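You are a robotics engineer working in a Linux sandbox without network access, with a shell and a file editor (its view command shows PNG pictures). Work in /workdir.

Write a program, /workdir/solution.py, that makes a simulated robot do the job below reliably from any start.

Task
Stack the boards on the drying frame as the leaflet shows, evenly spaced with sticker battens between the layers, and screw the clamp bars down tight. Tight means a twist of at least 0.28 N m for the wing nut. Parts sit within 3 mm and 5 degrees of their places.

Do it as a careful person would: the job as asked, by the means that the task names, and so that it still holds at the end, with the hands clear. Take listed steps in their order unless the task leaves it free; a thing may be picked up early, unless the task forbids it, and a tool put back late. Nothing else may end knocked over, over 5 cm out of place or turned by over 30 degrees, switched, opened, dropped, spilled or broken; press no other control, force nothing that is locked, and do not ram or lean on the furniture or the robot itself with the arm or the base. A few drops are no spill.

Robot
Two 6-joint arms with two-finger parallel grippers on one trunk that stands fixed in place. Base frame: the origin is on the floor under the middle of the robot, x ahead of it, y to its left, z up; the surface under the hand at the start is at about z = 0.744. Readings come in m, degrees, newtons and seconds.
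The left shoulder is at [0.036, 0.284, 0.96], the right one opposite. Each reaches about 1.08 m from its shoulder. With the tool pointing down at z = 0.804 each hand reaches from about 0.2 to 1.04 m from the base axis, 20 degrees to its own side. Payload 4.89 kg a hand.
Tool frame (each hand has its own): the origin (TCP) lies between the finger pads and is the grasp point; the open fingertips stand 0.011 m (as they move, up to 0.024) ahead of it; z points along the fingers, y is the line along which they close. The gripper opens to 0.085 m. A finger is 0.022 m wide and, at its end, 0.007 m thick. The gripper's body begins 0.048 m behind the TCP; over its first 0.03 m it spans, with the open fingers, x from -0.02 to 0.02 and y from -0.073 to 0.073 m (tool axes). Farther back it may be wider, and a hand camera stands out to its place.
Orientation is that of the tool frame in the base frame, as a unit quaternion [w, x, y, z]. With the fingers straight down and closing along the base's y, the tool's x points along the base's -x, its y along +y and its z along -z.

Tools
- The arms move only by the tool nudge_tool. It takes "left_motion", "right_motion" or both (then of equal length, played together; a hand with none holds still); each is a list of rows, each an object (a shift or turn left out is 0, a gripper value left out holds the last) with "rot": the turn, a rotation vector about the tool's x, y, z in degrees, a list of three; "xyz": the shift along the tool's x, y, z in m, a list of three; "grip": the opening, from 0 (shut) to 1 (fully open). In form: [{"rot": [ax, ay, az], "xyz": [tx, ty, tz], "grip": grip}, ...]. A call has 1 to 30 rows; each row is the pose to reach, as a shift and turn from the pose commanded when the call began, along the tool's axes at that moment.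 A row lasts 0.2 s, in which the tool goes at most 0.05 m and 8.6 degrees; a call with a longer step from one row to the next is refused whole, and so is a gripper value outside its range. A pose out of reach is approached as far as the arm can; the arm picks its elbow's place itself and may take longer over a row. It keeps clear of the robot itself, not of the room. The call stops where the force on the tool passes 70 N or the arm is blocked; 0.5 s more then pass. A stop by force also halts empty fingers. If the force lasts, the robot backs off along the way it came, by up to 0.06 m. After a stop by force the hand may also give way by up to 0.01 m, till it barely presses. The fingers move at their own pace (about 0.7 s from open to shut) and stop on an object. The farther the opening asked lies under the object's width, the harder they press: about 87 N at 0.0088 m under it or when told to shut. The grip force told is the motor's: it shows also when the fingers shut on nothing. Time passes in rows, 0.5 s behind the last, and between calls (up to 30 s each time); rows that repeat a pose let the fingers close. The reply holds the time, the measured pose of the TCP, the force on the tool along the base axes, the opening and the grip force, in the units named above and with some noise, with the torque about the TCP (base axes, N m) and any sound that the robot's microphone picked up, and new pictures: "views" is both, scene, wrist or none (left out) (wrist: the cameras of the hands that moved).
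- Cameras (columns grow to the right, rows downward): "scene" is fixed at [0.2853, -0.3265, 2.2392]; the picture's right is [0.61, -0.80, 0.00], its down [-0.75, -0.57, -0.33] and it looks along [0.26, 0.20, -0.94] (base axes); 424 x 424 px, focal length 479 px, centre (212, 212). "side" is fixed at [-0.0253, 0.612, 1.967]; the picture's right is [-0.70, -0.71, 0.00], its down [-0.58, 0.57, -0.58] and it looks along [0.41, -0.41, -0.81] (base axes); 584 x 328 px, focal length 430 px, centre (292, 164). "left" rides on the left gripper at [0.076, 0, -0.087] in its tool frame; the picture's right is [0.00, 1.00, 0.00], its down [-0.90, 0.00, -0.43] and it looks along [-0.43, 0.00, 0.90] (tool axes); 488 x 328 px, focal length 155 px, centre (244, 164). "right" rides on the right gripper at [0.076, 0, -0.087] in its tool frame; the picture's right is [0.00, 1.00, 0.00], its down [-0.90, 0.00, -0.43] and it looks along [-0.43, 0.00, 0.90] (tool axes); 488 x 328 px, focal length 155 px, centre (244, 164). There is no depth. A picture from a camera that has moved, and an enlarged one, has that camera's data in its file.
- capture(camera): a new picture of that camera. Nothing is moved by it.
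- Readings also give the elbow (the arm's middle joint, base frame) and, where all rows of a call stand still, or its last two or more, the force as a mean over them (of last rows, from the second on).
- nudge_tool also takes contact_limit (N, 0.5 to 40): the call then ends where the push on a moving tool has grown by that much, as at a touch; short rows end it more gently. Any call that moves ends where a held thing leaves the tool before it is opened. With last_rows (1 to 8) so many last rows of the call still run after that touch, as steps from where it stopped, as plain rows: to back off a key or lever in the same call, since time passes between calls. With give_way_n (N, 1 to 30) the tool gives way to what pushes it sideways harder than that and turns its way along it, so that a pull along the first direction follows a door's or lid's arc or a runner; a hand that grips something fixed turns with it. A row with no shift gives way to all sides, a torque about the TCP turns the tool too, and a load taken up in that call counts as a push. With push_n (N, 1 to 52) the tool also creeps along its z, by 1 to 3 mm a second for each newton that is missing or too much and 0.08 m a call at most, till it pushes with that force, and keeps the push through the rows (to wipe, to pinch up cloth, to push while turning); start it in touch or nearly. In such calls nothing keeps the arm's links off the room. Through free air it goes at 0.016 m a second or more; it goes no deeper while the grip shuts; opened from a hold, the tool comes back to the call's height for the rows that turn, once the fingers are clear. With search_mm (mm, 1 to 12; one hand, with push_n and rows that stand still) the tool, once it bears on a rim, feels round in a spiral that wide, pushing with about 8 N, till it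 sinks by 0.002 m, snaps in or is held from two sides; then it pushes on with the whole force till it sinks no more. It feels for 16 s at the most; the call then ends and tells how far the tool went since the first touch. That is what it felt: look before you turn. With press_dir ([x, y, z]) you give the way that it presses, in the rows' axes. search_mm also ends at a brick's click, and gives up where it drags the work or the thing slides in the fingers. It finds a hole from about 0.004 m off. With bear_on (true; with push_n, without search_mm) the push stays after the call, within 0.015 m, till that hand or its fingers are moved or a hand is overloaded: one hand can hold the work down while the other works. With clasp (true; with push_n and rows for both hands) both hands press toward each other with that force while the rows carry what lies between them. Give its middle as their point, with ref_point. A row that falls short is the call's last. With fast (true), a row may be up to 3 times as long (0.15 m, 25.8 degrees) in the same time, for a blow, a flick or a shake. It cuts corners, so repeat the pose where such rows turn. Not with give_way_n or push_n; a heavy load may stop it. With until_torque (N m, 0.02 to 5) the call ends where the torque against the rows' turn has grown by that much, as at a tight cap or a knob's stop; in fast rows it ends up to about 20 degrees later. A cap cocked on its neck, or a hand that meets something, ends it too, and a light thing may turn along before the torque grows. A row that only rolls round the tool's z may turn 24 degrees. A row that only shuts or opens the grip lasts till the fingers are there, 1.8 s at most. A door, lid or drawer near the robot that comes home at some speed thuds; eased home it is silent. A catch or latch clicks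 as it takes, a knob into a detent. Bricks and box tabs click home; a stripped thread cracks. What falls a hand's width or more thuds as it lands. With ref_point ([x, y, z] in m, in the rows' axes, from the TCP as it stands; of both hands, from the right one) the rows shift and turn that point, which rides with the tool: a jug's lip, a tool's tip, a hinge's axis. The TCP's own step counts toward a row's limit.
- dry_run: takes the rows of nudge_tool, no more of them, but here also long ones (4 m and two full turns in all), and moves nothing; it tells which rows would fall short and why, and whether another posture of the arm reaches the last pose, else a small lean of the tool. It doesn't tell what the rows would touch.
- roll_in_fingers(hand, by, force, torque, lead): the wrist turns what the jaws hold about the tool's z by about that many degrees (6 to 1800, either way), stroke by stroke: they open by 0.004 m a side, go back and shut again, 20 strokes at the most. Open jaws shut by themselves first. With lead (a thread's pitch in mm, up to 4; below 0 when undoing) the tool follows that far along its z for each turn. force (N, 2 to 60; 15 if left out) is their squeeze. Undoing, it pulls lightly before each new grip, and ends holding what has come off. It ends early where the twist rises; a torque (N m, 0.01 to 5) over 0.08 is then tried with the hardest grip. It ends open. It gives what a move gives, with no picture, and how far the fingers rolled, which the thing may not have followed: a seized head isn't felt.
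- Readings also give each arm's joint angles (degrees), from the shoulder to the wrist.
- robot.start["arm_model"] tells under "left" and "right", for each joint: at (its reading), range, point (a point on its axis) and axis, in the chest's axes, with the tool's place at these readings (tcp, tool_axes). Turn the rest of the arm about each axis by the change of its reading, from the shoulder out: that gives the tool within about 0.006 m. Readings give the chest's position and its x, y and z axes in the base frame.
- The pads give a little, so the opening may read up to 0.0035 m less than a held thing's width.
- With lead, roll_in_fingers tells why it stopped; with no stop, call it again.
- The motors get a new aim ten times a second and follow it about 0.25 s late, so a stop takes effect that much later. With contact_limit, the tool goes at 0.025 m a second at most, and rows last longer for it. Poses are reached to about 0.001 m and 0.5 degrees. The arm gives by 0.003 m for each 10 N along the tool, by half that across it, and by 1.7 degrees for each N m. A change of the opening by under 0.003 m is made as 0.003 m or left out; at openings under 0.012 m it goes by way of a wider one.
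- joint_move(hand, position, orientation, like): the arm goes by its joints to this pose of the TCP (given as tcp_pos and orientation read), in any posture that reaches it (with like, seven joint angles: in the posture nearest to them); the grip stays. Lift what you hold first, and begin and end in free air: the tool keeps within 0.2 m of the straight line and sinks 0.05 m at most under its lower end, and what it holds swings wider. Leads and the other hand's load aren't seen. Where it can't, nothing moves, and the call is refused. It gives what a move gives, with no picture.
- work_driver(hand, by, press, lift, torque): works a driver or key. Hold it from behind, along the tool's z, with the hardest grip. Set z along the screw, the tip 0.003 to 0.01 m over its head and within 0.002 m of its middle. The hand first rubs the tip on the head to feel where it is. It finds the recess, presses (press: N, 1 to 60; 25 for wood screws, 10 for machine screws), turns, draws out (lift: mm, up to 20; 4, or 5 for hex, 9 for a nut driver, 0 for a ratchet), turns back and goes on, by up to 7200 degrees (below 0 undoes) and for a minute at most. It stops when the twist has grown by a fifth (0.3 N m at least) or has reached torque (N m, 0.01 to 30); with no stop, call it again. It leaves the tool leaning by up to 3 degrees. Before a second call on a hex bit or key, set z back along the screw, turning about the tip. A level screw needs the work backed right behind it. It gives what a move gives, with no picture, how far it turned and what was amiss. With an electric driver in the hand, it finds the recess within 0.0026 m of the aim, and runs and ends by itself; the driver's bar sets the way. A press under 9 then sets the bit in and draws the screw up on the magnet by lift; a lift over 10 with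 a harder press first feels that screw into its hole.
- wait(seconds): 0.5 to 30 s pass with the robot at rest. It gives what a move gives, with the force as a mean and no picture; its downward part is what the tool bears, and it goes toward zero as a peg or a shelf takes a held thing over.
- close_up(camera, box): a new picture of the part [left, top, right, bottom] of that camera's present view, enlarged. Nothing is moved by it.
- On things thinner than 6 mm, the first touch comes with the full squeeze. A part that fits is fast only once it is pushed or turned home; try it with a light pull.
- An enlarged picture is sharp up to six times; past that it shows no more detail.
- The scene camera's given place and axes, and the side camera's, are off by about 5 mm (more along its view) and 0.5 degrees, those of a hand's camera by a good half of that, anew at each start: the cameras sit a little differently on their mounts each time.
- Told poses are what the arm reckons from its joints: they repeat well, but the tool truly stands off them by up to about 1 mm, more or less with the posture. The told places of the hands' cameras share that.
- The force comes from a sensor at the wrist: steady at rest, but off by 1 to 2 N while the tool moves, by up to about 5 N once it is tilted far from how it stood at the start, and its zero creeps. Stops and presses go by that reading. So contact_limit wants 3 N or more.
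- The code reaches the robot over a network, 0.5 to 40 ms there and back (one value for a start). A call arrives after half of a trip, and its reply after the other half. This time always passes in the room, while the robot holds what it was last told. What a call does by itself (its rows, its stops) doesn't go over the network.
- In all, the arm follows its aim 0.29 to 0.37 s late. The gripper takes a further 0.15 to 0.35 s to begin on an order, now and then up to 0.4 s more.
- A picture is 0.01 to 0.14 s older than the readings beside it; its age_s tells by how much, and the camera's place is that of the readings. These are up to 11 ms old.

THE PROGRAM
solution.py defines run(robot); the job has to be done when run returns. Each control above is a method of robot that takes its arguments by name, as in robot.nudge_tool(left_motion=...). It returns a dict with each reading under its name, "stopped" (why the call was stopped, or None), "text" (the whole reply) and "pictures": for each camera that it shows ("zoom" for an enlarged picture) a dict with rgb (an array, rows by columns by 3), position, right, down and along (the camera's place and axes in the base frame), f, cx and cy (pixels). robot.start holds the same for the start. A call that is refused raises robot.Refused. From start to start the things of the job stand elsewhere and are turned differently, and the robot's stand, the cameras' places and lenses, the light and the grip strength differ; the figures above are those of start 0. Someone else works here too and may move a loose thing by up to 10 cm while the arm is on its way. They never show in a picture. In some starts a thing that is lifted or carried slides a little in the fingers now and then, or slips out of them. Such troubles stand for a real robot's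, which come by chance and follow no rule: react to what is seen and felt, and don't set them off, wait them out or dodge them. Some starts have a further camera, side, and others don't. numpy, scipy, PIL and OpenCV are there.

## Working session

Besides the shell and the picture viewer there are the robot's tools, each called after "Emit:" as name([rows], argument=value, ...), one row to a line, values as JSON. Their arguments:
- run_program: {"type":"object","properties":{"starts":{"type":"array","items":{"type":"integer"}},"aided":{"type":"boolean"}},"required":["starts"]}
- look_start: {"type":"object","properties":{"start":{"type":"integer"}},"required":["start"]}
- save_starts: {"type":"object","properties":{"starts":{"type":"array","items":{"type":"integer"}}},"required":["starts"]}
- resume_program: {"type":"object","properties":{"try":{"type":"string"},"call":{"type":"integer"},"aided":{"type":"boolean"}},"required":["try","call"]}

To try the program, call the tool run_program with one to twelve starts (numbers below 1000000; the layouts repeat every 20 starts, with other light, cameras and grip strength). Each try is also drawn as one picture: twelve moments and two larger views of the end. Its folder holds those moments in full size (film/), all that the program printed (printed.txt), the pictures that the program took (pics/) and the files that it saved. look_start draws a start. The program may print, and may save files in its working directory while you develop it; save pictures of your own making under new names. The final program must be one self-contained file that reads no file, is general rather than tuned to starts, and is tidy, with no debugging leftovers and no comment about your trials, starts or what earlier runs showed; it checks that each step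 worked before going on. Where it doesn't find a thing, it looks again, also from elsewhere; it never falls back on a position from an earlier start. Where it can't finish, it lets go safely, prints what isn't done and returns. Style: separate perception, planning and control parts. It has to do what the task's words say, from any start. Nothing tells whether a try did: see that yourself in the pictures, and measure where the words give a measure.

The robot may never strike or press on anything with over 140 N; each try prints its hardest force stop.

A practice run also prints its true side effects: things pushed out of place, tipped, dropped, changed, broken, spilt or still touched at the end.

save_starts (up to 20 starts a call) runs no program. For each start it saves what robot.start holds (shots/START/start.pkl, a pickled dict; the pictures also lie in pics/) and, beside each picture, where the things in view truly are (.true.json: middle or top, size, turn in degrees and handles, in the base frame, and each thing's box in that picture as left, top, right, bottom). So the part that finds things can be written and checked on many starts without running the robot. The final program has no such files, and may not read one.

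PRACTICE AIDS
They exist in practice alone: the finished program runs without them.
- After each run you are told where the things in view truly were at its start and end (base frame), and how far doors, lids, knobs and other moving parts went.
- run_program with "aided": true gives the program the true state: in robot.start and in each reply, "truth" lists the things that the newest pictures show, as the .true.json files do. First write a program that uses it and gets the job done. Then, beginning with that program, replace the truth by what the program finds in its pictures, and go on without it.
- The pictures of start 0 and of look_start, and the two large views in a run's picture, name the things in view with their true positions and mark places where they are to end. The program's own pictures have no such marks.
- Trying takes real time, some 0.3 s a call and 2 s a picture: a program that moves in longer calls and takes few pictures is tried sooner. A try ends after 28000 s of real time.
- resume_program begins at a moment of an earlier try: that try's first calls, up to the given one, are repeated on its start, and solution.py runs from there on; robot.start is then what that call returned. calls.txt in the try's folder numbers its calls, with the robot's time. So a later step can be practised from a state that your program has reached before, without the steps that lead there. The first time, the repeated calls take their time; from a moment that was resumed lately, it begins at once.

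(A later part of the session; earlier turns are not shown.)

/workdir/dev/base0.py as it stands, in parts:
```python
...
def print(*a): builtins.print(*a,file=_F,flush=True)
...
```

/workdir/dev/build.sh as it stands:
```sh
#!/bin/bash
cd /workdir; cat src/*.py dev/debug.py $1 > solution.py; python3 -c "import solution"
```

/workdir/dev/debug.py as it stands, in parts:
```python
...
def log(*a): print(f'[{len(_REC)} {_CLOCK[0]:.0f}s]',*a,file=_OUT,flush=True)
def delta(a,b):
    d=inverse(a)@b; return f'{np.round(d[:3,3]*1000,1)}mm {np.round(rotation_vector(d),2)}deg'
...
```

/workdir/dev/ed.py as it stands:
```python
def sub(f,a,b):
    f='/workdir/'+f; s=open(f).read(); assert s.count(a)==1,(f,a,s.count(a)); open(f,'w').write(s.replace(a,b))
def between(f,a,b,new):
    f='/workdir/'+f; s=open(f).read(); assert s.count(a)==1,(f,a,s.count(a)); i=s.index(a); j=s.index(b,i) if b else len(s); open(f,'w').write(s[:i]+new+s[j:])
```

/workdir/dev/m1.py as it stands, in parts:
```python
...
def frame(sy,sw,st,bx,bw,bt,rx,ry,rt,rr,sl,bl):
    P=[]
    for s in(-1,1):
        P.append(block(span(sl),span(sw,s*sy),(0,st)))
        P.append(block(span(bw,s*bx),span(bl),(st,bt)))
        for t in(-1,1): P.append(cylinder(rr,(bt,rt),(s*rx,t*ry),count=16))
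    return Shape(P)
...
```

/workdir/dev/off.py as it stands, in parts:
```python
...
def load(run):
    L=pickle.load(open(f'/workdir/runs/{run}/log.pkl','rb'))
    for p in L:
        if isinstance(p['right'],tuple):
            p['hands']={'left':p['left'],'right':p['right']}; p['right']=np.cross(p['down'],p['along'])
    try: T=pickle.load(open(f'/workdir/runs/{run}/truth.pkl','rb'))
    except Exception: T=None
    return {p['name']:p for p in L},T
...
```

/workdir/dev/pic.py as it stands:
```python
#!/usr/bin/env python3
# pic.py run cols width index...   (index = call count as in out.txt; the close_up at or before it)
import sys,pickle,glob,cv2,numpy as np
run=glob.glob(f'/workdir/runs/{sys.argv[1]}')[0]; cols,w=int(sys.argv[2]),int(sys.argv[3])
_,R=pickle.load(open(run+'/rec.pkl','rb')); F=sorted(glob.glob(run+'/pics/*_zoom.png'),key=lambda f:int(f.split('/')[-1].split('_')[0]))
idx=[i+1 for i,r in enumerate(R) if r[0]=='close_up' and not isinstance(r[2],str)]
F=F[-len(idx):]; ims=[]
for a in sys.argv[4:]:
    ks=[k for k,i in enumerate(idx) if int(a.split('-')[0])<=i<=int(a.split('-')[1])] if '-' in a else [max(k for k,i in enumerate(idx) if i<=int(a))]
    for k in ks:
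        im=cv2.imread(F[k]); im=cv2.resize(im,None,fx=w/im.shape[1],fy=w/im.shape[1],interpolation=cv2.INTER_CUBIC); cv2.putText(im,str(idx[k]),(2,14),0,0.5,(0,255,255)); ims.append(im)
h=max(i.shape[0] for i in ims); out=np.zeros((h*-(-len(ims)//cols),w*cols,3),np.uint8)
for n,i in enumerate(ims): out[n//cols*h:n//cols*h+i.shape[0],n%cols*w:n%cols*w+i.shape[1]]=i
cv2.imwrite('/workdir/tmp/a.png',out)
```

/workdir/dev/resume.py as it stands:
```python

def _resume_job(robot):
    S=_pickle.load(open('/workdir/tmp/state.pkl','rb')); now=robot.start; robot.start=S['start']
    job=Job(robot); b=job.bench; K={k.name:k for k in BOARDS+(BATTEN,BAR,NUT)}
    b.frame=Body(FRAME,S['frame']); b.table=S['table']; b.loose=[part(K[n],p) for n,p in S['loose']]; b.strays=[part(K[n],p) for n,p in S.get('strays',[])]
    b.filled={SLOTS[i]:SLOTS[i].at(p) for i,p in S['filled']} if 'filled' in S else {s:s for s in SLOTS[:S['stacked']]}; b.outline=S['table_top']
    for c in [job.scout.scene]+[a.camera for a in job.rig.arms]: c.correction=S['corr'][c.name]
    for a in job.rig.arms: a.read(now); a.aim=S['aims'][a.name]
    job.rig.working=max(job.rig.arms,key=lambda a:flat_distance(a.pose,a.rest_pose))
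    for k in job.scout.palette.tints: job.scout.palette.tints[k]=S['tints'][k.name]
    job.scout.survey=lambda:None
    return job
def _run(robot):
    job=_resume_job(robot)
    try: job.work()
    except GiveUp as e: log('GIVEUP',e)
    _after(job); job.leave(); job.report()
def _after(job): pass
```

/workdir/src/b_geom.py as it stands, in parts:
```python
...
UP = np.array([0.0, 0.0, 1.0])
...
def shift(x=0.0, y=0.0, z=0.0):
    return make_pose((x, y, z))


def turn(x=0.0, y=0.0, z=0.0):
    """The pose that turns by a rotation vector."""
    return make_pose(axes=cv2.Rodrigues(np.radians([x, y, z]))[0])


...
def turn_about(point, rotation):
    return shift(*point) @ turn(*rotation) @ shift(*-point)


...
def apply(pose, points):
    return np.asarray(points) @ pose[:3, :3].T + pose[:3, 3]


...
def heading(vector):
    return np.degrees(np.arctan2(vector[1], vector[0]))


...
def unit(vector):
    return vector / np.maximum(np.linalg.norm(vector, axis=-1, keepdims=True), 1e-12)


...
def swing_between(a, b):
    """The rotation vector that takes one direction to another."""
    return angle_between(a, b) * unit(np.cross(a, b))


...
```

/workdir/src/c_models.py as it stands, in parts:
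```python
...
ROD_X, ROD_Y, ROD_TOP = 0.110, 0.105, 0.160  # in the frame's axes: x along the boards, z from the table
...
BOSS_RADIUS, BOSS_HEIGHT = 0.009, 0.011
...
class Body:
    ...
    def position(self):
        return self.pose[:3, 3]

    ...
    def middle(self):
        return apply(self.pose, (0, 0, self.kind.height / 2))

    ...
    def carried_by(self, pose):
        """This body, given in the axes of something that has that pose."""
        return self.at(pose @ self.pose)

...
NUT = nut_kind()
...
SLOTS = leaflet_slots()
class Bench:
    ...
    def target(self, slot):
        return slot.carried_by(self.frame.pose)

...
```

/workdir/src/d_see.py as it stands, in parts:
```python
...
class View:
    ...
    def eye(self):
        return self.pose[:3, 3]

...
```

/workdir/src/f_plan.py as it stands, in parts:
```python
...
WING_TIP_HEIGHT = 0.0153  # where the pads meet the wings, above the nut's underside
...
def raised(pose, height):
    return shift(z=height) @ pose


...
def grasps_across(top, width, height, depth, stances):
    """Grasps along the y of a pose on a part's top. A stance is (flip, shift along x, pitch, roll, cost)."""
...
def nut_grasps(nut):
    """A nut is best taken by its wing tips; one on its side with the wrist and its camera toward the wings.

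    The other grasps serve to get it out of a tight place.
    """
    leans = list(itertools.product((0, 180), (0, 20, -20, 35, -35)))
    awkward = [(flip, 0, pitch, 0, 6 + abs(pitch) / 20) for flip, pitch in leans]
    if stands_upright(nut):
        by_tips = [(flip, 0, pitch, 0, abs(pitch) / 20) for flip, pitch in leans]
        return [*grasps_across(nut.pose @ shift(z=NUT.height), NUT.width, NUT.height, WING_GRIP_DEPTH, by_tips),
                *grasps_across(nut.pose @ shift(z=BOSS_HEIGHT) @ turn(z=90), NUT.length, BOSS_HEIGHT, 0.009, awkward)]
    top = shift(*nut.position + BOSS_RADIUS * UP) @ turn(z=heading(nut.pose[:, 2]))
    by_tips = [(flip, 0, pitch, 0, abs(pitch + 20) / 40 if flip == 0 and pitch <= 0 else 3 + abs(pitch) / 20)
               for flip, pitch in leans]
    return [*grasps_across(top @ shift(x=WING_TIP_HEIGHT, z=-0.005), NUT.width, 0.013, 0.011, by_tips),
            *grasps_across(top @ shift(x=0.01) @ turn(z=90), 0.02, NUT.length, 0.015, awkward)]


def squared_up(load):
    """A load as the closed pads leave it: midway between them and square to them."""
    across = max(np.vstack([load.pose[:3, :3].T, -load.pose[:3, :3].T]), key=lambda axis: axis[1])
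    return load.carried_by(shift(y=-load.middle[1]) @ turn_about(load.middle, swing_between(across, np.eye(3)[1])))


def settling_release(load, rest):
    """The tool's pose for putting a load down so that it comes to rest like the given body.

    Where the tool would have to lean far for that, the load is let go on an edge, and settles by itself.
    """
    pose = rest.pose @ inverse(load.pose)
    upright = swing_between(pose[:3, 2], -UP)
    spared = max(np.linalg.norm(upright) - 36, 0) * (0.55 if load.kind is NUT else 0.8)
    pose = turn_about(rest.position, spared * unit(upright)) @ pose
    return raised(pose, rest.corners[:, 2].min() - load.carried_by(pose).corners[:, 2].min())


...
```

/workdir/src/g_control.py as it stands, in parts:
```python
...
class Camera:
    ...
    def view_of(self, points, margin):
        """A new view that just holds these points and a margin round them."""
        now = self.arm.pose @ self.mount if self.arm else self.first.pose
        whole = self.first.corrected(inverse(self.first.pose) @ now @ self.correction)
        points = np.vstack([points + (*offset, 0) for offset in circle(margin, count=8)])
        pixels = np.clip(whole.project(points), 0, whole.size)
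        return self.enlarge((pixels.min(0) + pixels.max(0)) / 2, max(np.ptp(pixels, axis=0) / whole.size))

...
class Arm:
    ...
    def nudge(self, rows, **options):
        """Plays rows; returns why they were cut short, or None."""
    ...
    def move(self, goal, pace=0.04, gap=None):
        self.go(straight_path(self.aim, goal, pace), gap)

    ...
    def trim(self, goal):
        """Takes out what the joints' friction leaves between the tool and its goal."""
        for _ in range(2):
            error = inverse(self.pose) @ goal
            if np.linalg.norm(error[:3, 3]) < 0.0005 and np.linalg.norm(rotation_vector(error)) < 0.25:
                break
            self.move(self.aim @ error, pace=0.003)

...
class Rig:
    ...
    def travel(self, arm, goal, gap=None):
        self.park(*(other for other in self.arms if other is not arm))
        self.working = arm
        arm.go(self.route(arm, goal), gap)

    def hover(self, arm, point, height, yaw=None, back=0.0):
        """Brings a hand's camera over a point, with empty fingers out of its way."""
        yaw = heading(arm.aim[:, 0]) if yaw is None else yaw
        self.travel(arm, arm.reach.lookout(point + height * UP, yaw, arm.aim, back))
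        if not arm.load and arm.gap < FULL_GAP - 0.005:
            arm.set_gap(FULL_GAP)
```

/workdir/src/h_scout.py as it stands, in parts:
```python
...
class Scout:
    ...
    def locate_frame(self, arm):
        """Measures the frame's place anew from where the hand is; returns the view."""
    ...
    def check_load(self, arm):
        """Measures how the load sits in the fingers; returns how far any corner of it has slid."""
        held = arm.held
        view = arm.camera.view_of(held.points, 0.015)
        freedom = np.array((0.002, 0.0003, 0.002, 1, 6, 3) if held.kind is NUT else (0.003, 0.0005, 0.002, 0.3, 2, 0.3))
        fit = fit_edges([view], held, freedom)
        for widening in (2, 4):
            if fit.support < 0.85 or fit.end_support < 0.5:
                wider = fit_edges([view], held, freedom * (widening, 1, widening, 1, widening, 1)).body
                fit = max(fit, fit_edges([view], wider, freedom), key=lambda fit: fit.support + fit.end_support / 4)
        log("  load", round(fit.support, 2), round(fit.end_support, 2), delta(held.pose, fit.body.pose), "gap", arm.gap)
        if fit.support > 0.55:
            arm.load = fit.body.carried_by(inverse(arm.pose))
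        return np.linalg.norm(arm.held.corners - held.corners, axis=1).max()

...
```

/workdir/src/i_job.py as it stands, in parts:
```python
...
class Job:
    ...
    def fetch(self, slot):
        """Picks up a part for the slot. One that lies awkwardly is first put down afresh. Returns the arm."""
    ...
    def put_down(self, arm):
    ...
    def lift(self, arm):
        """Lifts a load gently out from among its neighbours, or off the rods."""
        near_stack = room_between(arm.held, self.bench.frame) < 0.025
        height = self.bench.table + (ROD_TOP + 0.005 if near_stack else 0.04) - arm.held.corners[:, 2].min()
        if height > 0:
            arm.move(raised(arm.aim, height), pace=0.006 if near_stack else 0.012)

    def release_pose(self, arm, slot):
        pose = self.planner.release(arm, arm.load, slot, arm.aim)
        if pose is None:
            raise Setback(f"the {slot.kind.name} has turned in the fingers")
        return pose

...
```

```bash
cd /workdir; cat runs/017_start2/out.txt | cut -c1-200 | grep -v "stroke 180" | head -230
```

```text
[0 0s] SLOT 15 wing nut
[3 724s]   nut [0.8, 0.61] True [ 0.4508 -0.0177  0.7396] 0.97 [0.1 0.1 0. ]mm [0.   0.   0.13]deg
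[5 724s]   grasp 0.01 right [0.     0.     0.0302] [-0.  0. -1.] 0.055799999999999995 room 0.0122 roll 30
[7 728s]   still there 0.93 0.9 [ 0.1 -0.2  0.4]mm [0. 0. 0.]deg
[13 736s]   load 0.91 0.98 [-0.   0.4  0.7]mm [-0.07 -0.81 -0.01]deg gap 0.042
[16 742s]   load 0.96 1.0 [0.2 0.1 0.5]mm [0.46 0.06 0.39]deg gap 0.042
[17 742s]   frame 0.86 [0.4 0.3 0. ]mm [0.   0.   0.05]deg
[21 751s]   load 1.0 1.0 [ 0.4 -0.3 -0.3]mm [-0.25 -0.19 -0.25]deg gap 0.042
[24 755s]     ~ stopped in row 10 (right hand): touch
[25 756s]     ~ stopped in row 3 (right hand): touch
[26 758s]     ~ stopped in row 3 (right hand): touch
[26 758s]   on rod [-0.2 -1.1  2.4] [0.7 0.5 2.8]mm [-0.13 -0.22 -0.06]deg
[27 764s]   started [-1.3 -0.6  3.7] [ 0.1  -0.62  0.04] [-0.0003 -0.0001 -0.0035]
[28 766s]   pulled [ 1.7  0.  -7.6] [ 0.08 -0.29  0.01] [-0.0002 -0.0002 -0.0034]
[51 828s]   stroke 102 11.8 [ 2.7 -1.3  1.9] [ 0.3  -0.18  0.03] 0.042 [ 0.7709 -0.1354  0.9193]
[53 831s] SLOT 16 wing nut
[57 835s]   nut [0.85, 0.85] False [ 0.5568 -0.2163  0.7486] 0.97 [ 0.  -0.3  0.1]mm [-1.03  0.    3.18]deg
[58 835s]   grasp 12.28 right [-0.0177  0.0005  0.0093] [ 0.0621  0.3363 -0.9397] 0.055799999999999995 room 0.0086 roll -79
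[60 840s]   still there 0.9 0.85 [-0.8  0.3 -1.1]mm [0. 0. 0.]deg
[66 849s]   load 0.94 0.99 [-1.1  0.5 -1.6]mm [ 0.16  0.2  -0.15]deg gap 0.042
[67 849s]   put down [ 0.5565 -0.3074  0.7486] [ 0.1786  0.3028 -0.9362] -69
[70 860s]   load 0.86 0.93 [ 0.2 -0.1  0.2]mm [ 0.5  -0.09 -0.02]deg gap 0.042
[72 863s]   down 0.0007 [-0.8  0.2  3.3]
[78 870s]   nut [0.78, 0.71] False [ 0.5597 -0.309   0.7486] 0.92 [ 0.1  0.2 -0.1]mm [-0.03  0.01  0.26]deg
[80 870s]   grasp 9.1 right [-0.0144  0.0051  0.0153] [ 0. -0. -1.] 0.055799999999999995 room 0.025 roll 120
[82 878s]   still there 0.95 0.99 [ 0.2 -0.7 -0.3]mm [0. 0. 0.]deg
[87 886s] SETBACK the fingers did not close on the wing nut [ 0.5678 -0.295   0.7661]
[87 886s] SLOT 16 wing nut
[91 890s]   nut [0.79, 0.72] False [ 0.5607 -0.3097  0.7486] 0.97 [0.  0.1 0. ]mm [ 0.19 -0.07  0.88]deg
[93 890s]   grasp 10.55 right [-0.0143  0.0052  0.0153] [ 0. -0. -1.] 0.055799999999999995 room 0.025 roll 120
[95 894s]   still there 0.93 0.93 [-0.1 -0.1  0. ]mm [0. 0. 0.]deg
[100 902s] SETBACK the fingers did not close on the wing nut [ 0.5688 -0.2962  0.766 ]
[100 902s] SLOT 16 wing nut
[104 906s]   nut [0.83, 0.58] False [ 0.4838 -0.2027  0.7486] 1.0 [ 0.   0.  -0.2]mm [-0.13  0.    2.33]deg
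[106 906s]   grasp 8.42 right [-0.0175  0.0008  0.0261] [ 0.1435 -0.5553 -0.8192] 0.055799999999999995 room 0.0024 roll 109
[108 910s]   still there 0.75 0.72 [-0.2 -0.8  0.2]mm [0. 0. 0.]deg
[113 918s]   load 0.98 0.99 [-0.1 -0.3  0.3]mm [-0.19  0.13 -0.04]deg gap 0.042
[114 918s]   put down [ 0.5146 -0.3525  0.7396] [ 0.3607  0.6026 -0.7119] 84
[117 925s]   load 0.97 1.0 [-0.5  0.3  0.1]mm [-0.19 -0.32 -0.26]deg gap 0.042
[119 929s]     ~ stopped in row 8 (right hand): touch
[120 930s]     ~ stopped in row 3 (right hand): touch
[121 931s]     ~ stopped in row 3 (right hand): touch
[121 931s]   down 0.0011 [-1.2 -0.1  0.9]
[127 938s]   nut [0.72, 0.64] True [ 0.5141 -0.3531  0.7396] 0.98 [0.2 0.  0. ]mm [ 0.    0.   -0.02]deg
[128 938s]   grasp 0.04 right [0.     0.     0.0302] [ 0. -0. -1.] 0.055799999999999995 room 0.025 roll 112
[130 942s]   still there 0.94 0.92 [-0.1 -0.5  0.3]mm [0. 0. 0.]deg
[134 948s]   load 0.97 1.0 [-0.1 -0.1  0.9]mm [ 0.11  1.02 -0.03]deg gap 0.042
[137 956s]   load 0.99 1.0 [ 0.1 -0.3  0.1]mm [ 0.13 -0.13 -0.4 ]deg gap 0.042
[138 956s]   frame 0.81 [-0.5 -0.2  0. ]mm [ 0.    0.   -0.02]deg
[141 961s]   load 0.98 0.98 [0.2 0.3 0. ]mm [-0.03  0.08  0.55]deg gap 0.042
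[144 966s]     ~ stopped in row 9 (right hand): touch
[145 967s]     ~ stopped in row 4 (right hand): touch
[146 968s]     ~ stopped in row 4 (right hand): touch
[146 968s]   on rod [-1.7  0.1  3.1] [-0.1 -0.   0.9]mm [-0.35 -0.22 -0.21]deg
[147 975s]   started [2.3 0.  2. ] [ 0.06 -0.27 -0.01] [ 0.0001 -0.0005 -0.001 ]
[148 976s]   pulled [-0.8 -0.4  1.8] [ 0.05 -0.15 -0.01] [-0.0007 -0.0007  0.0019]
[151 982s]   load 0.99 1.0 [ 1.4 -0.2 -0.1]mm [-0.01 -5.27 -0.68]deg gap 0.042
[152 982s]   frame 0.72 [-0.   0.3  0. ]mm [0.   0.   0.06]deg
[152 982s] SETBACK the wing nut has turned in the fingers [ 0.5318 -0.1604  1.0493]
[153 982s]   put down [ 0.6506 -0.311   0.7396] [ 0.0629  0.0391 -0.9973] -33
[155 985s]   load 0.97 1.0 [-0.1 -0.3 -0.2]mm [-0.38 -0.22  0.41]deg gap 0.042
[157 988s]   down 0.0004 [-1.4 -0.7  4.9]
[159 991s] SLOT 16 wing nut
[163 995s]   nut [0.77, 0.61] True [ 0.6517 -0.3093  0.7396] 0.99 [0.1 0.1 0. ]mm [ 0.    0.   -0.07]deg
[165 995s]   grasp 0.0 right [0.     0.     0.0302] [-0.  0. -1.] 0.055799999999999995 room 0.025 roll -32
[167 998s]   still there 0.95 0.96 [-0.2  0.2  0.5]mm [0. 0. 0.]deg
[173 1006s]   load 0.96 1.0 [-0.7  0.8  0.8]mm [ 0.19 -0.75 -0.01]deg gap 0.042
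[176 1011s]   load 1.0 1.0 [ 0.3 -0.3 -0.5]mm [-0.28 -0.27 -0.11]deg gap 0.042
[177 1011s]   frame 0.69 [-0.   0.3  0. ]mm [ 0.    0.   -0.06]deg
[180 1016s]   load 0.99 0.99 [ 0.4 -0.5  0.1]mm [-0.33  0.11  0.35]deg gap 0.042
[183 1021s]     ~ stopped in row 10 (right hand): touch
[184 1022s]     ~ stopped in row 4 (right hand): touch
[185 1023s]     ~ stopped in row 3 (right hand): touch
[185 1023s]   on rod [-1.2  0.4  3.1] [-0.1  0.   1.4]mm [-0.34  0.01  0.6 ]deg
[186 1030s]   started [ 1.  -2.4  4.7] [-0.04 -0.29 -0.01] [ 0.001  -0.0008 -0.0015]
[187 1032s]   pulled [-0.9 -0.6  1.6] [ 0.1  -0.17 -0.02] [-0.0003  0.0001  0.0014]
[190 1037s]   load 0.99 1.0 [-1.5  0.1  0.2]mm [ 0.06  4.69 -0.5 ]deg gap 0.042
[191 1037s]   frame 0.7 [-0.5 -0.2  0. ]mm [ 0.  0. -0.]deg
[191 1037s] SETBACK the wing nut has turned in the fingers [ 0.5306 -0.1597  1.0494]
[192 1037s]   put down [ 0.6493 -0.3106  0.7396] [ 0.0702  0.0053 -0.9975] -2
[194 1040s]   load 0.98 1.0 [-0.5  0.1 -0. ]mm [0.43 0.23 0.4 ]deg gap 0.042
[196 1044s]   down 0.0005 [-1.5 -0.1  4.9]
[198 1046s] SLOT 16 wing nut
[202 1050s]   nut [0.83, 0.75] True [ 0.6495 -0.309   0.7396] 0.98 [-0.  0.  0.]mm [ 0.    0.   -0.22]deg
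[203 1050s]   grasp 0.01 right [0.     0.     0.0302] [ 0.  0. -1.] 0.055799999999999995 room 0.025 roll -1
[205 1053s]   still there 0.95 0.99 [-0.2  0.1  0.4]mm [0. 0. 0.]deg
[211 1062s]   load 0.98 1.0 [-0.   0.4  0.6]mm [ 0.33 -0.66  0.19]deg gap 0.042
[214 1066s]   load 0.99 1.0 [ 0.2  0.3 -0. ]mm [-0.28 -0.23 -0.44]deg gap 0.042
[215 1066s]   frame 0.69 [0.1 0.4 0. ]mm [ 0.  0. -0.]deg
[218 1072s]   load 0.99 0.98 [-0.2 -0.5  0.2]mm [-0.17  0.21  0.45]deg gap 0.042
[221 1076s]     ~ stopped in row 9 (right hand): touch
[222 1078s]     ~ stopped in row 4 (right hand): touch
[223 1079s]     ~ stopped in row 4 (right hand): touch
[223 1079s]   on rod [-0.8  1.   2.6] [-0.1 -0.4  0.4]mm [-0.22  0.47  0.34]deg
[224 1086s]   started [1.8 0.3 4.4] [-0.01 -0.36 -0.01] [ 0.0015 -0.0011 -0.0009]
[225 1088s]   pulled [-1.3 -0.1  1.9] [ 0.02 -0.22 -0.03] [ 0.0013 -0.0011  0.0021]
[228 1093s]   load 1.0 1.0 [-1.7  0.3 -0.1]mm [ 0.03  5.24 -0.55]deg gap 0.042
[229 1093s]   frame 0.72 [0.2 0.2 0. ]mm [0.   0.   0.04]deg
[229 1093s] SETBACK the wing nut has turned in the fingers [ 0.5309 -0.1607  1.0488]
[230 1093s]   put down [ 0.6488 -0.3119  0.7396] [ 0.0855  0.0004 -0.9963] -2
[232 1096s]   load 0.97 1.0 [-0.2 -0.1 -0.1]mm [0.46 0.21 0.53]deg gap 0.042
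[234 1099s]   down 0.0009 [-1.4 -0.1  2.9]
[236 1102s] SLOT 16 wing nut
[240 1106s]   nut [0.82, 0.75] True [ 0.6488 -0.3109  0.7396] 1.0 [0.1 0.3 0. ]mm [ 0.    0.   -0.19]deg
[241 1106s]   grasp 0.01 right [0.     0.     0.0302] [ 0.  0. -1.] 0.055799999999999995 room 0.025 roll -2
[243 1108s]   still there 0.95 0.99 [-0.1  0.   0.3]mm [0. 0. 0.]deg
[249 1117s]   load 0.98 1.0 [-0.6  0.2  0.4]mm [-0.46 -0.65  0.03]deg gap 0.042
[252 1121s]   load 0.99 1.0 [0.5 0.4 0. ]mm [-0.43 -0.3  -0.52]deg gap 0.042
[253 1121s]   frame 0.8 [ 0.4 -0.4  0. ]mm [ 0.    0.   -0.06]deg
[256 1127s]   load 0.98 1.0 [ 0.1 -0.6  0.3]mm [-0.13  0.17  0.57]deg gap 0.042
[259 1132s]     ~ stopped in row 10 (right hand): touch
[260 1133s]     ~ stopped in row 3 (right hand): touch
[261 1134s]     ~ stopped in row 4 (right hand): touch
[261 1134s]   on rod [-1.5 -0.3  3.4] [-0.1  0.5  1.2]mm [-0.01 -0.34  0.4 ]deg
[262 1141s]   started [ 2.1 -2.1  4.7] [-0.1  -0.37 -0.01] [ 0.0006 -0.0009 -0.0013]
[263 1143s]   pulled [-1.2 -0.3  2.1] [ 0.04 -0.2  -0.03] [-0.0003 -0.0007  0.002 ]
[266 1148s]   load 1.0 1.0 [-1.2  0.3 -0.1]mm [ 0.26  3.98 -0.65]deg gap 0.042
[267 1148s]   frame 0.7 [-0.  -0.5  0. ]mm [ 0.   0.  -0.1]deg
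[267 1148s] SETBACK the wing nut has turned in the fingers [ 0.5309 -0.1591  1.0493]
[268 1148s]   put down [ 0.6498 -0.3098  0.7396] [ 0.0581  0.0123 -0.9982] -2
[270 1151s]   load 0.96 1.0 [-0.4 -0.   0. ]mm [0.64 0.27 0.56]deg gap 0.042
[272 1154s]   down 0.0007 [-0.7 -0.1  5.1]
[274 1157s] SLOT 16 wing nut
[278 1160s]   nut [0.81, 0.74] True [ 0.6486 -0.3084  0.7396] 0.99 [-0.1 -0.1  0. ]mm [ 0.    0.   -0.39]deg
[279 1160s]   grasp 0.01 right [0.     0.     0.0302] [ 0.  0. -1.] 0.055799999999999995 room 0.025 roll -1
[281 1164s]   still there 0.95 0.99 [-0.  -0.1  0.5]mm [0. 0. 0.]deg
[286 1171s]   load 0.97 1.0 [-0.5  0.6  1. ]mm [-0.42 -0.48 -0.22]deg gap 0.042
[289 1176s]   load 0.99 1.0 [ 0.8 -0.3 -0.3]mm [ 0.01 -0.63 -0.23]deg gap 0.042
[290 1176s]   frame 0.77 [-0.4  1.   0. ]mm [0.   0.   0.16]deg
[293 1181s]   load 0.99 0.99 [-0.3 -0.2  0.1]mm [-0.37  0.41  0.47]deg gap 0.042
[296 1186s]     ~ stopped in row 10 (right hand): touch
[297 1187s]     ~ stopped in row 4 (right hand): touch
[298 1188s]     ~ stopped in row 3 (right hand): touch
[298 1188s]   on rod [-0.7 -0.3  3.2] [ 0.1 -0.1  0.7]mm [ 0.34 -0.01  0.02]deg
[299 1195s]   started [ 2.2 -2.1  2.2] [ 0.01 -0.24 -0.03] [ 0.0012 -0.0006 -0.0006]
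[300 1197s]   pulled [-1.1 -0.4  2.2] [ 0.06 -0.19 -0.03] [-0.0002  0.0002  0.0034]
[303 1202s]   load 0.99 1.0 [-1.3  0.3 -0.1]mm [ 0.2   5.49 -0.64]deg gap 0.042
[304 1202s]   frame 0.63 [-0.2 -0.3  0. ]mm [ 0.   0.  -0.1]deg
[304 1202s] SETBACK the wing nut has turned in the fingers [ 0.5303 -0.1601  1.0493]
[305 1202s]   put down [ 0.6489 -0.3106  0.7396] [ 0.0856  0.0092 -0.9963] -2
[307 1205s]   load 0.96 1.0 [-0.4  0.1  0. ]mm [0.38 0.32 0.53]deg gap 0.042
[309 1208s]   down 0.0007 [-1.3 -1.1  4.4]
[311 1211s] SLOT 16 wing nut
[315 1214s]   nut [0.82, 0.74] True [ 0.6483 -0.3074  0.7396] 0.99 [0.1 0.  0. ]mm [ 0.    0.   -0.37]deg
[316 1214s]   grasp 0.01 right [0.     0.     0.0302] [ 0.  0. -1.] 0.055799999999999995 room 0.025 roll -1
[318 1218s]   still there 0.95 1.0 [-0.1  0.2  0.5]mm [0. 0. 0.]deg
[324 1226s]   load 0.96 1.0 [-0.3  0.1  0.7]mm [-0.3  -0.56  0.19]deg gap 0.042
[327 1230s]   load 0.99 1.0 [0.3 0.3 0.3]mm [-0.24 -0.56 -0.72]deg gap 0.042
[328 1230s]   frame 0.7 [0.1 0.1 0. ]mm [0.   0.   0.01]deg
[331 1236s]   load 0.99 1.0 [ 0.5 -0.3  0.2]mm [0.19 0.14 0.71]deg gap 0.042
[334 1240s]     ~ stopped in row 10 (right hand): touch
[335 1242s]     ~ stopped in row 4 (right hand): touch
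[336 1243s]     ~ stopped in row 4 (right hand): touch
[336 1243s]   on rod [-1.2  0.2  2.9] [-0.1 -0.3  1.3]mm [-0.43  0.82  0.14]deg
[337 1249s]   started [4.  4.6 4.9] [-0.16  0.4   0.04] [-0.0002  0.0011 -0.003 ]
[338 1251s]   pulled [-0.3  1.5 -4.2] [-0.02  0.03 -0.03] [-0.0008  0.0008 -0.0031]
[343 1260s]   stroke 179 90.2 [1.3 6.7 3.5] [-0.06  0.29  0.02] 0.042 [ 0.5585 -0.1304  0.9248]
[363 1321s]   stroke 81 -8.4 [-4.7  2.   3.1] [-0.29 -0.1   0.03] 0.042 [ 0.5575 -0.1318  0.9197]
[365 1324s] SLOT 17 wing nut
[369 1336s]   nut [0.78] False [0.448  0.0403 0.7486] 0.98 [0.  0.2 0. ]mm [ 0.34 -0.01  2.45]deg
[370 1336s]   grasp 8.23 left [-0.0176  0.0008  0.0213] [-0.0321 -0.3405 -0.9397] 0.055799999999999995 room 0.0178 roll 76
[372 1341s]   still there 0.79 0.78 [ 0.9 -0.5 -1.2]mm [0. 0. 0.]deg
[378 1349s]   load 0.93 0.91 [0.1 0.1 0.1]mm [-0.28  0.    0.57]deg gap 0.042
[379 1349s]   put down [0.5373 0.2503 0.7396] [ 0.4083  0.6634 -0.6271] 98
[382 1355s]   load 0.97 1.0 [0.5 0.2 0.3]mm [-0.06 -4.01 -0.44]deg gap 0.042
[384 1359s]   down 0.0013 [ 4.5 -2.7  4.3]
[390 1366s]   nut [0.62] True [0.5354 0.2508 0.7396] 0.99 [-0.1 -0.2  0. ]mm [0.   0.   0.02]deg
[391 1366s]   grasp 0.01 left [0.     0.     0.0302] [ 0. -0. -1.] 0.055799999999999995 room 0.025 roll 118
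[393 1369s]   still there 0.95 0.97 [-0.  -0.4 -0.2]mm [0. 0. 0.]deg
[399 1378s]   load 0.96 1.0 [0.1 0.3 0.4]mm [ 0.2   1.1  -0.26]deg gap 0.042
[402 1383s]   load 0.96 0.93 [ 0.  -0.1 -1.2]mm [0.22 0.16 0.29]deg gap 0.042
[403 1383s]   frame 0.63 [0.8 0.5 0. ]mm [ 0.    0.   -0.41]deg
[407 1393s]   load 0.98 0.97 [-0.7 -0.4  0.3]mm [-0.66  0.03  0.18]deg gap 0.042
[410 1397s]     ~ stopped in row 9 (left hand): touch
[411 1399s]     ~ stopped in row 4 (left hand): touch
[412 1400s]     ~ stopped in row 4 (left hand): touch
[412 1400s]   on rod [0.3 0.4 1.3] [0.  0.1 1.7]mm [0.25 0.04 0.46]deg
[413 1407s]   started [ 0.4 -0.3  3.9] [ 0.05 -0.01  0.07] [-0.0004  0.0011 -0.0027]
[414 1408s]   pulled [-0.5 -0.4 -7.2] [ 0.04 -0.03 -0.01] [-0.0004  0.0011 -0.0027]
[439 1475s]   stroke 151 60.6 [-0.4  0.2  4.4] [-0.07 -0.01  0.07] 0.042 [0.7736 0.084  0.9202]
[441 1478s] SLOT 18 wing nut
[447 1492s]   nut [0.82] False [ 0.5618 -0.3102  0.7486] 0.89 [ 0.1  0.3 -0.3]mm [ 0.27 -0.09  0.97]deg
[449 1492s]   grasp 10.92 right [-0.0144  0.0051  0.0153] [ 0. -0. -1.] 0.055799999999999995 room 0.025 roll 121
[451 1498s]   still there 0.94 0.94 [ 0.2 -0.7  0.2]mm [0. 0. 0.]deg
[455 1509s] SETBACK the fingers did not close on the wing nut [ 0.5699 -0.297   0.7658]
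[455 1509s] SLOT 18 wing nut
[479 1563s] GIVEUP no wing nut was found that the fingers can get at
[480 1570s] END real 869 cpu 28
```

```bash
cd /workdir && cat > dev/calls.py <<'EOF'
#!/usr/bin/env python3
import sys,pickle,glob,numpy as np
np.set_printoptions(precision=4,suppress=True,linewidth=220)
run=glob.glob(f'/workdir/runs/{sys.argv[1]}')[0]; _,R=pickle.load(open(run+'/rec.pkl','rb'))
for i in range(int(sys.argv[2]),int(sys.argv[3])+1):
    n,k,r=R[i-1]
    if n!='nudge_tool' or isinstance(r,str): print(i,n,r if isinstance(r,str) else ''); continue
    h='left' if 'left_motion' in k else 'right'; rows=k[h+'_motion']
    print(i,h,len(rows),{a:np.round(b,4).tolist() for a,b in {**rows[0],**rows[-1]}.items()},{a:b for a,b in k.items() if 'motion' not in a and a!='ref_point'},'p',np.array(r[h+'_tcp_pos']),'F',r[h+'_contact_force'],'T',r[h+'_wrist_torque'],'gap',r[h+'_finger_gap'],r[h+'_gripper_force'],(r['stopped'] or '')[:30])
EOF
python3 dev/calls.py 017_start2 83 87; python3 dev/calls.py 017_start2 96 100;  python3 dev/calls.py 017_start2 452 455; grep "stroke 1" runs/017_start2/out.txt | cut -c1-150; python3 dev/pic.py 017_start2 4 380 66 70 78 82 91 95 138 141 151 177 180 331
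```

```text
83 right 13 {'xyz': [0.0, 0.0, 0.0409], 'rot': [0.0, 0.0, 0.0]} {'contact_limit': 5.0} p [ 0.5671 -0.2964  0.7641] F [-0.7, 0.2, 2.3] T [-0.01, -0.12, 0.0] gap 0.0564 0.1 
84 right 2 {'xyz': [0.0006, 0.0, -0.0], 'rot': [-0.1688, 0.2994, 0.0934]} {} p [ 0.5671 -0.2964  0.7642] F [-0.6, -0.2, 2.1] T [0.05, -0.12, 0.0] gap 0.0564 0.0 
85 right 2 {'xyz': [0.0006, 0.0, 0.0001], 'rot': [0.256, 0.0127, -0.0064]} {} p [ 0.5678 -0.2951  0.7641] F [-0.8, -0.3, 1.8] T [0.04, -0.14, 0.0] gap 0.0564 0.0 
86 right 1 {'grip': 0.4235} {} p [ 0.5677 -0.295   0.7658] F [-1.7, 0.0, 6.8] T [0.02, -0.16, -0.03] gap 0.0363 0.6 
87 right 1 {'grip': 0.5624} {} p [ 0.5678 -0.295   0.7661] F [-0.4, -0.4, 1.8] T [0.06, -0.1, -0.01] gap 0.0483 0.0 
96 right 13 {'xyz': [0.0, 0.0, 0.0409], 'rot': [0.0, 0.0, 0.0]} {'contact_limit': 5.0} p [ 0.568  -0.2975  0.7636] F [-0.9, -0.1, 2.3] T [0.02, -0.16, 0.01] gap 0.0564 0.1 
97 right 2 {'xyz': [0.0012, 0.0001, -0.0], 'rot': [-0.2676, 0.2442, 0.0455]} {} p [ 0.569  -0.2962  0.7637] F [-0.6, -0.1, 1.8] T [0.01, -0.13, 0.01] gap 0.0564 0.0 
98 right 2 {'xyz': [-0.0005, -0.0001, 0.0001], 'rot': [0.2118, -0.1442, 0.0455]} {} p [ 0.5691 -0.2962  0.7637] F [-0.7, 0.0, 1.8] T [0.01, -0.14, 0.0] gap 0.0564 0.0 
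99 right 1 {'grip': 0.4235} {} p [ 0.5689 -0.2962  0.7658] F [-2.7, 1.0, 7.9] T [-0.07, -0.2, -0.02] gap 0.0363 1.3 
100 right 1 {'grip': 0.5624} {} p [ 0.5688 -0.2962  0.766 ] F [-0.8, 0.4, 1.8] T [-0.06, -0.14, -0.01] gap 0.0477 0.1 
452 right 12 {'xyz': [0.0, 0.0, 0.0383], 'rot': [0.0, 0.0, 0.0]} {'contact_limit': 5.0} p [ 0.569  -0.2972  0.7638] F [-1.1, -0.3, 3.1] T [0.04, -0.19, 0.01] gap 0.0564 0.0 
453 right 2 {'xyz': [0.0002, 0.0006, 0.0], 'rot': [0.3668, -0.1901, 0.3392]} {} p [ 0.5699 -0.2971  0.7639] F [-1.2, -0.3, 3.2] T [0.03, -0.21, 0.0] gap 0.0564 0.0 
454 right 1 {'grip': 0.4235} {} p [ 0.5699 -0.2969  0.7657] F [-1.8, 0.9, 8.3] T [-0.1, -0.15, -0.03] gap 0.0363 1.4 
455 right 1 {'grip': 0.5624} {} p [ 0.5699 -0.297   0.7658] F [-0.7, 0.1, 3.0] T [-0.03, -0.14, -0.01] gap 0.0477 0.0 
[33 776s]   stroke 180 90.0 [-2.6 -3.   1.8] [ 0.02 -0.38  0.03] 0.042 [ 0.7699 -0.1358  0.9247]
[35 782s]   stroke 180 89.8 [-4.  -3.9  1.8] [ 0.13 -0.42  0.03] 0.042 [ 0.7702 -0.1361  0.9243]
[37 788s]   stroke 180 90.3 [-1.9 -3.4  1.9] [ 0.12 -0.41  0.04] 0.042 [ 0.77   -0.1356  0.9234]
[39 794s]   stroke 180 90.0 [-2.4 -3.4  1.7] [ 0.16 -0.23  0.03] 0.042 [ 0.7702 -0.1358  0.9229]
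[41 800s]   stroke 180 89.8 [-3.6 -3.3  1.9] [ 0.15 -0.55  0.05] 0.042 [ 0.7704 -0.136   0.9224]
[43 806s]   stroke 180 89.9 [-1.9 -2.8  1.8] [ 0.14 -0.25  0.05] 0.042 [ 0.7702 -0.1354  0.9214]
[45 812s]   stroke 180 90.0 [-2.2 -2.8  2.2] [ 0.1  -0.42  0.04] 0.042 [ 0.7702 -0.1356  0.921 ]
[47 817s]   stroke 180 90.1 [-2.7 -2.5  1.7] [ 0.04 -0.49  0.04] 0.042 [ 0.7704 -0.1359  0.9208]
[49 823s]   stroke 180 90.0 [-2.6 -3.3  2.2] [ 0.18 -0.47  0.04] 0.042 [ 0.7703 -0.1356  0.9199]
[51 828s]   stroke 102 11.8 [ 2.7 -1.3  1.9] [ 0.3  -0.18  0.03] 0.042 [ 0.7709 -0.1354  0.9193]
[343 1260s]   stroke 179 90.2 [1.3 6.7 3.5] [-0.06  0.29  0.02] 0.042 [ 0.5585 -0.1304  0.9248]
[345 1266s]   stroke 180 90.4 [2.  4.2 2.8] [0.   0.27 0.02] 0.042 [ 0.5586 -0.1306  0.9246]
[347 1272s]   stroke 180 90.2 [3.3 3.4 2.9] [-0.02  0.42  0.01] 0.042 [ 0.5584 -0.1308  0.9244]
[349 1278s]   stroke 180 90.2 [2.3 4.  3.1] [-0.14  0.33  0.02] 0.042 [ 0.5586 -0.1308  0.9231]
[351 1285s]   stroke 180 90.3 [1.6 8.1 3.2] [-0.09  0.31  0.02] 0.042 [ 0.5585 -0.1304  0.9229]
[353 1291s]   stroke 180 90.1 [2.1 4.1 3.9] [-0.11  0.36  0.03] 0.042 [ 0.5585 -0.1308  0.9225]
[355 1297s]   stroke 180 90.0 [2. 4. 3.] [-0.17  0.37  0.01] 0.042 [ 0.5586 -0.131   0.9215]
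[357 1304s]   stroke 180 90.3 [2.2 3.4 6.1] [-0.16  0.43  0.01] 0.042 [ 0.5586 -0.1309  0.9216]
[359 1310s]   stroke 180 90.2 [2.2 3.8 2.6] [-0.09  0.38  0.01] 0.042 [ 0.5587 -0.1312  0.9203]
[361 1316s]   stroke 180 89.8 [2.3 3.2 4. ] [-0.11  0.32  0.03] 0.042 [ 0.5585 -0.1311  0.92  ]
[419 1417s]   stroke 180 89.7 [-0.3  0.4  1.4] [-0.08 -0.02  0.07] 0.042 [0.7737 0.0839 0.9261]
[421 1423s]   stroke 180 89.5 [-0.3  0.2  1.1] [-0.12  0.04  0.06] 0.042 [0.7736 0.0838 0.9252]
[423 1429s]   stroke 180 89.8 [0.5 0.  3.4] [-0.01  0.04  0.05] 0.042 [0.774  0.0839 0.9249]
[425 1435s]   stroke 180 89.8 [ 0.5 -0.3  4. ] [0.   0.1  0.06] 0.042 [0.774  0.0838 0.9244]
[427 1441s]   stroke 180 89.8 [0.2 0.3 4. ] [-0.06  0.03  0.06] 0.042 [0.7737 0.0839 0.9237]
[429 1447s]   stroke 180 89.6 [-0.1  0.5  1. ] [-0.07 -0.01  0.05] 0.042 [0.7736 0.084  0.9229]
[431 1452s]   stroke 180 89.8 [0.4 0.1 1.5] [-0.06  0.02  0.06] 0.042 [0.7736 0.0838 0.9225]
[433 1458s]   stroke 180 89.8 [0.1 0.7 3.9] [-0.12 -0.02  0.07] 0.042 [0.7737 0.0841 0.9222]
[435 1464s]   stroke 180 89.7 [-0.2  0.4  1.7] [-0.07  0.02  0.06] 0.042 [0.7735 0.0838 0.9212]
[437 1470s]   stroke 180 89.7 [0.3 0.5 1.7] [-0.12 -0.03  0.05] 0.042 [0.7735 0.084  0.9208]
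[439 1475s]   stroke 151 60.6 [-0.4  0.2  4.4] [-0.07 -0.01  0.07] 0.042 [0.7736 0.084  0.9202]
```

View /workdir/tmp/a.png

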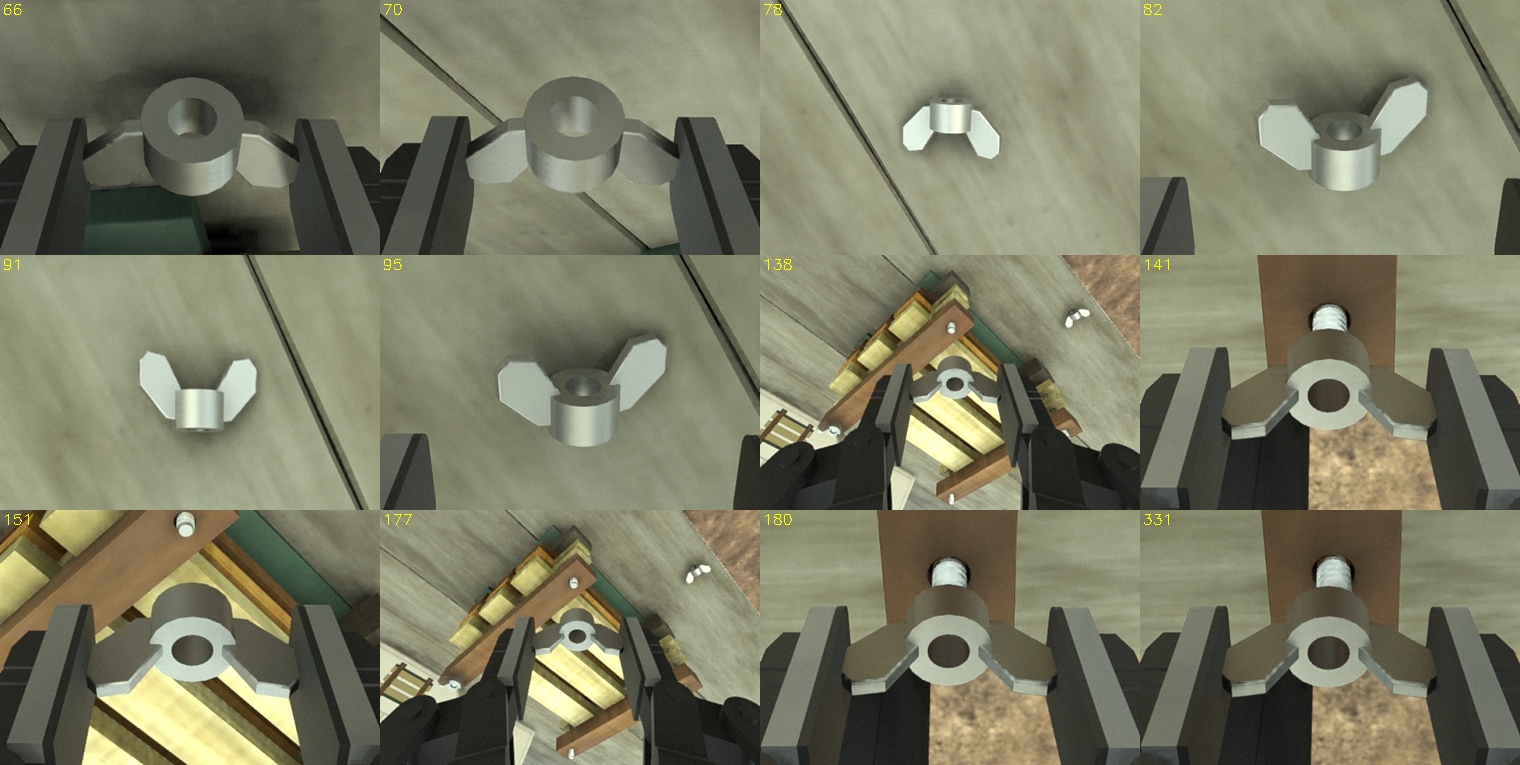

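```bash
cd /workdir && python3 - <<'EOF'
import sys; sys.path.insert(0,'/workdir/dev')
from ed import *
between('src/f_plan.py','    top = shift(*nut.position + BOSS_RADIUS','def settling_release','''    top = shift(*nut.position + BOSS_RADIUS * UP) @ turn(z=heading(nut.pose[:, 2]))
    tipped = abs(nut.pose[2, 1]) > 0.17  # one wing is down, so the fingertips have to brush the table
    by_tips = [(flip, 0, pitch, 0, abs(pitch + 20) / 40 if flip == 0 and pitch <= 0 else 3 + abs(pitch) / 20)
               for flip, pitch in leans if not (tipped and pitch)]
    sizes = (NUT.width - 0.0012, 0.016, 0.0135) if tipped else (NUT.width, 0.013, 0.011)
    return [*grasps_across(top @ shift(x=WING_TIP_HEIGHT, z=-0.005), *sizes, by_tips),
            *grasps_across(top @ shift(x=0.01) @ turn(z=90), 0.02, NUT.length, 0.015, awkward)]


def squared_up(load):
    """A load as the closed pads leave it: midway between them and, if it has flat sides, square to them."""
    across = max(np.vstack([load.pose[:3, :3].T, -load.pose[:3, :3].T]), key=lambda axis: axis[1])
    swing = swing_between(across, np.eye(3)[1]) * (load.kind is not NUT)
    return load.carried_by(shift(y=-load.middle[1]) @ turn_about(load.middle, swing))


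''')
sub('src/h_scout.py','freedom * (widening, 1, widening, 1, widening, 1)','freedom * widening')
EOF
cat > dev/r1.py <<'EOF'
def _run(robot):
    job=_resume_job(robot); b=job.bench
    for slots in (SLOTS[-4:-2],SLOTS[-2:]):
        arm=job.fetch(slots[0])
        for slot in slots:
            job.lift(arm)
            outward = unit((b.target(slot).position - b.frame.position) * (1, 1, 0))
            job.rig.hover(arm, b.target(slot).position + 0.04 * outward, 0.16, heading(outward))
            job.scout.check_load(arm); job.scout.locate_frame(arm)
            job.rig.travel(arm, raised(job.release_pose(arm, slot), 0.028))
            job.scout.check_load(arm)
            goal=job.release_pose(arm,slot); tip=apply(b.frame.pose,(*slot.position[:2],ROD_TOP))
            arm.camera.view_of(tip[None],0.012); log('PIC',arm.name,repr(tip.tolist()),'load',arm.load.position)
            for ax in (0,1):
                for d in (-2.4,-1.6,-0.8,0,0.8,1.6,2.4):
                    g=goal@shift(*np.eye(3)[ax]*d/1000)
                    arm.move(raised(arm.aim,g[2,3]+0.003-arm.aim[2,3]),pace=0.01); arm.move(raised(g,0.003)); arm.trim(raised(g,0.003))
                    arm.nudge([{}]*6,push_n=3); arm.aim=arm.pose
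                    log('touch',ax,d,delta(goal,arm.pose),arm.force@goal[:3,:3])
            for off in ((0.0025,0),(0,0.0025)):
                arm.move(raised(arm.aim,0.008),pace=0.004); job.scout.check_load(arm)
                arm.move(raised(goal@shift(*off),0.002))
                arm.nudge([{}]*2,push_n=5,search_mm=4); arm.aim=arm.pose
                log('search',off,delta(goal,arm.pose),arm.force@goal[:3,:3]); job.scout.check_load(arm)
            arm.move(raised(arm.aim,0.008),pace=0.002)
        if arm.name=='right':
            job.put_down(arm)
EOF
dev/build.sh "dev/resume.py dev/r1.py"
```

```text
(no output)
```

Emit:
resume_program(try="013_start2", call=486)

```text
start 2: the program ran to its end; ended at 1217 s after 378 calls; force stops 0; side effects: none; picture: runs/018_start2/film.png
truly, at the start (base frame, m): drying frame middle [0.667, -0.024, 0.819], turned -91.0 degrees; dark board middle [0.476, 0.349, 0.749], turned -95.0 degrees; dark board middle [0.779, 0.31, 0.749], turned -91.0 degrees; dark board middle [0.458, -0.443, 0.749], turned -93.0 degrees; sticker batten middle [0.603, -0.374, 0.747], turned 86.0 degrees; sticker batten middle [0.675, -0.35, 0.747], turned -92.0 degrees; orange board middle [0.554, 0.375, 0.749], turned 92.0 degrees; orange board middle [0.696, 0.301, 0.749], turned -95.0 degrees; orange board middle [0.931, 0.332, 0.749], turned -93.0 degrees; sticker batten middle [0.724, -0.38, 0.747], turned -89.0 degrees; sticker batten middle [0.772, -0.393, 0.747], turned -92.0 degrees; pale board middle [0.624, 0.295, 0.749], turned -90.0 degrees; pale board middle [0.843, 0.277, 0.749], turned -89.0 degrees; pale board middle [0.53, -0.409, 0.749], turned -87.0 degrees; clamp bar middle [0.824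, -0.39, 0.751], turned -92.0 degrees; clamp bar middle [0.881, -0.351, 0.751], turned -91.0 degrees
truly, at the end (base frame, m): drying frame middle [0.666, -0.025, 0.819], turned -91.0 degrees; dark board middle [0.603, -0.024, 0.795], turned -91.0 degrees; dark board middle [0.666, -0.025, 0.795], turned -91.0 degrees; dark board middle [0.728, -0.027, 0.795], turned -91.0 degrees; sticker batten middle [0.668, 0.086, 0.811], turned 179.0 degrees; sticker batten middle [0.665, -0.135, 0.811], turned 179.0 degrees; orange board middle [0.604, -0.026, 0.827], turned 89.0 degrees; orange board middle [0.667, -0.025, 0.827], turned -91.0 degrees; orange board middle [0.729, -0.027, 0.827], turned -91.0 degrees; sticker batten middle [0.664, -0.136, 0.843], turned -1.0 degrees; sticker batten middle [0.668, 0.085, 0.843], turned -1.0 degrees; pale board middle [0.665, -0.025, 0.859], turned -91.0 degrees; pale board middle [0.603, -0.025, 0.859], turned -91.0 degrees; pale board middle [0.727, -0.027, 0.859], turned -91.0 degrees; clamp bar middle [0.668, 0.085, 0.879], turned -1.0 degrees; clamp bar middle [0.665, -0.135, 0.879], turned 179.0 degrees
```

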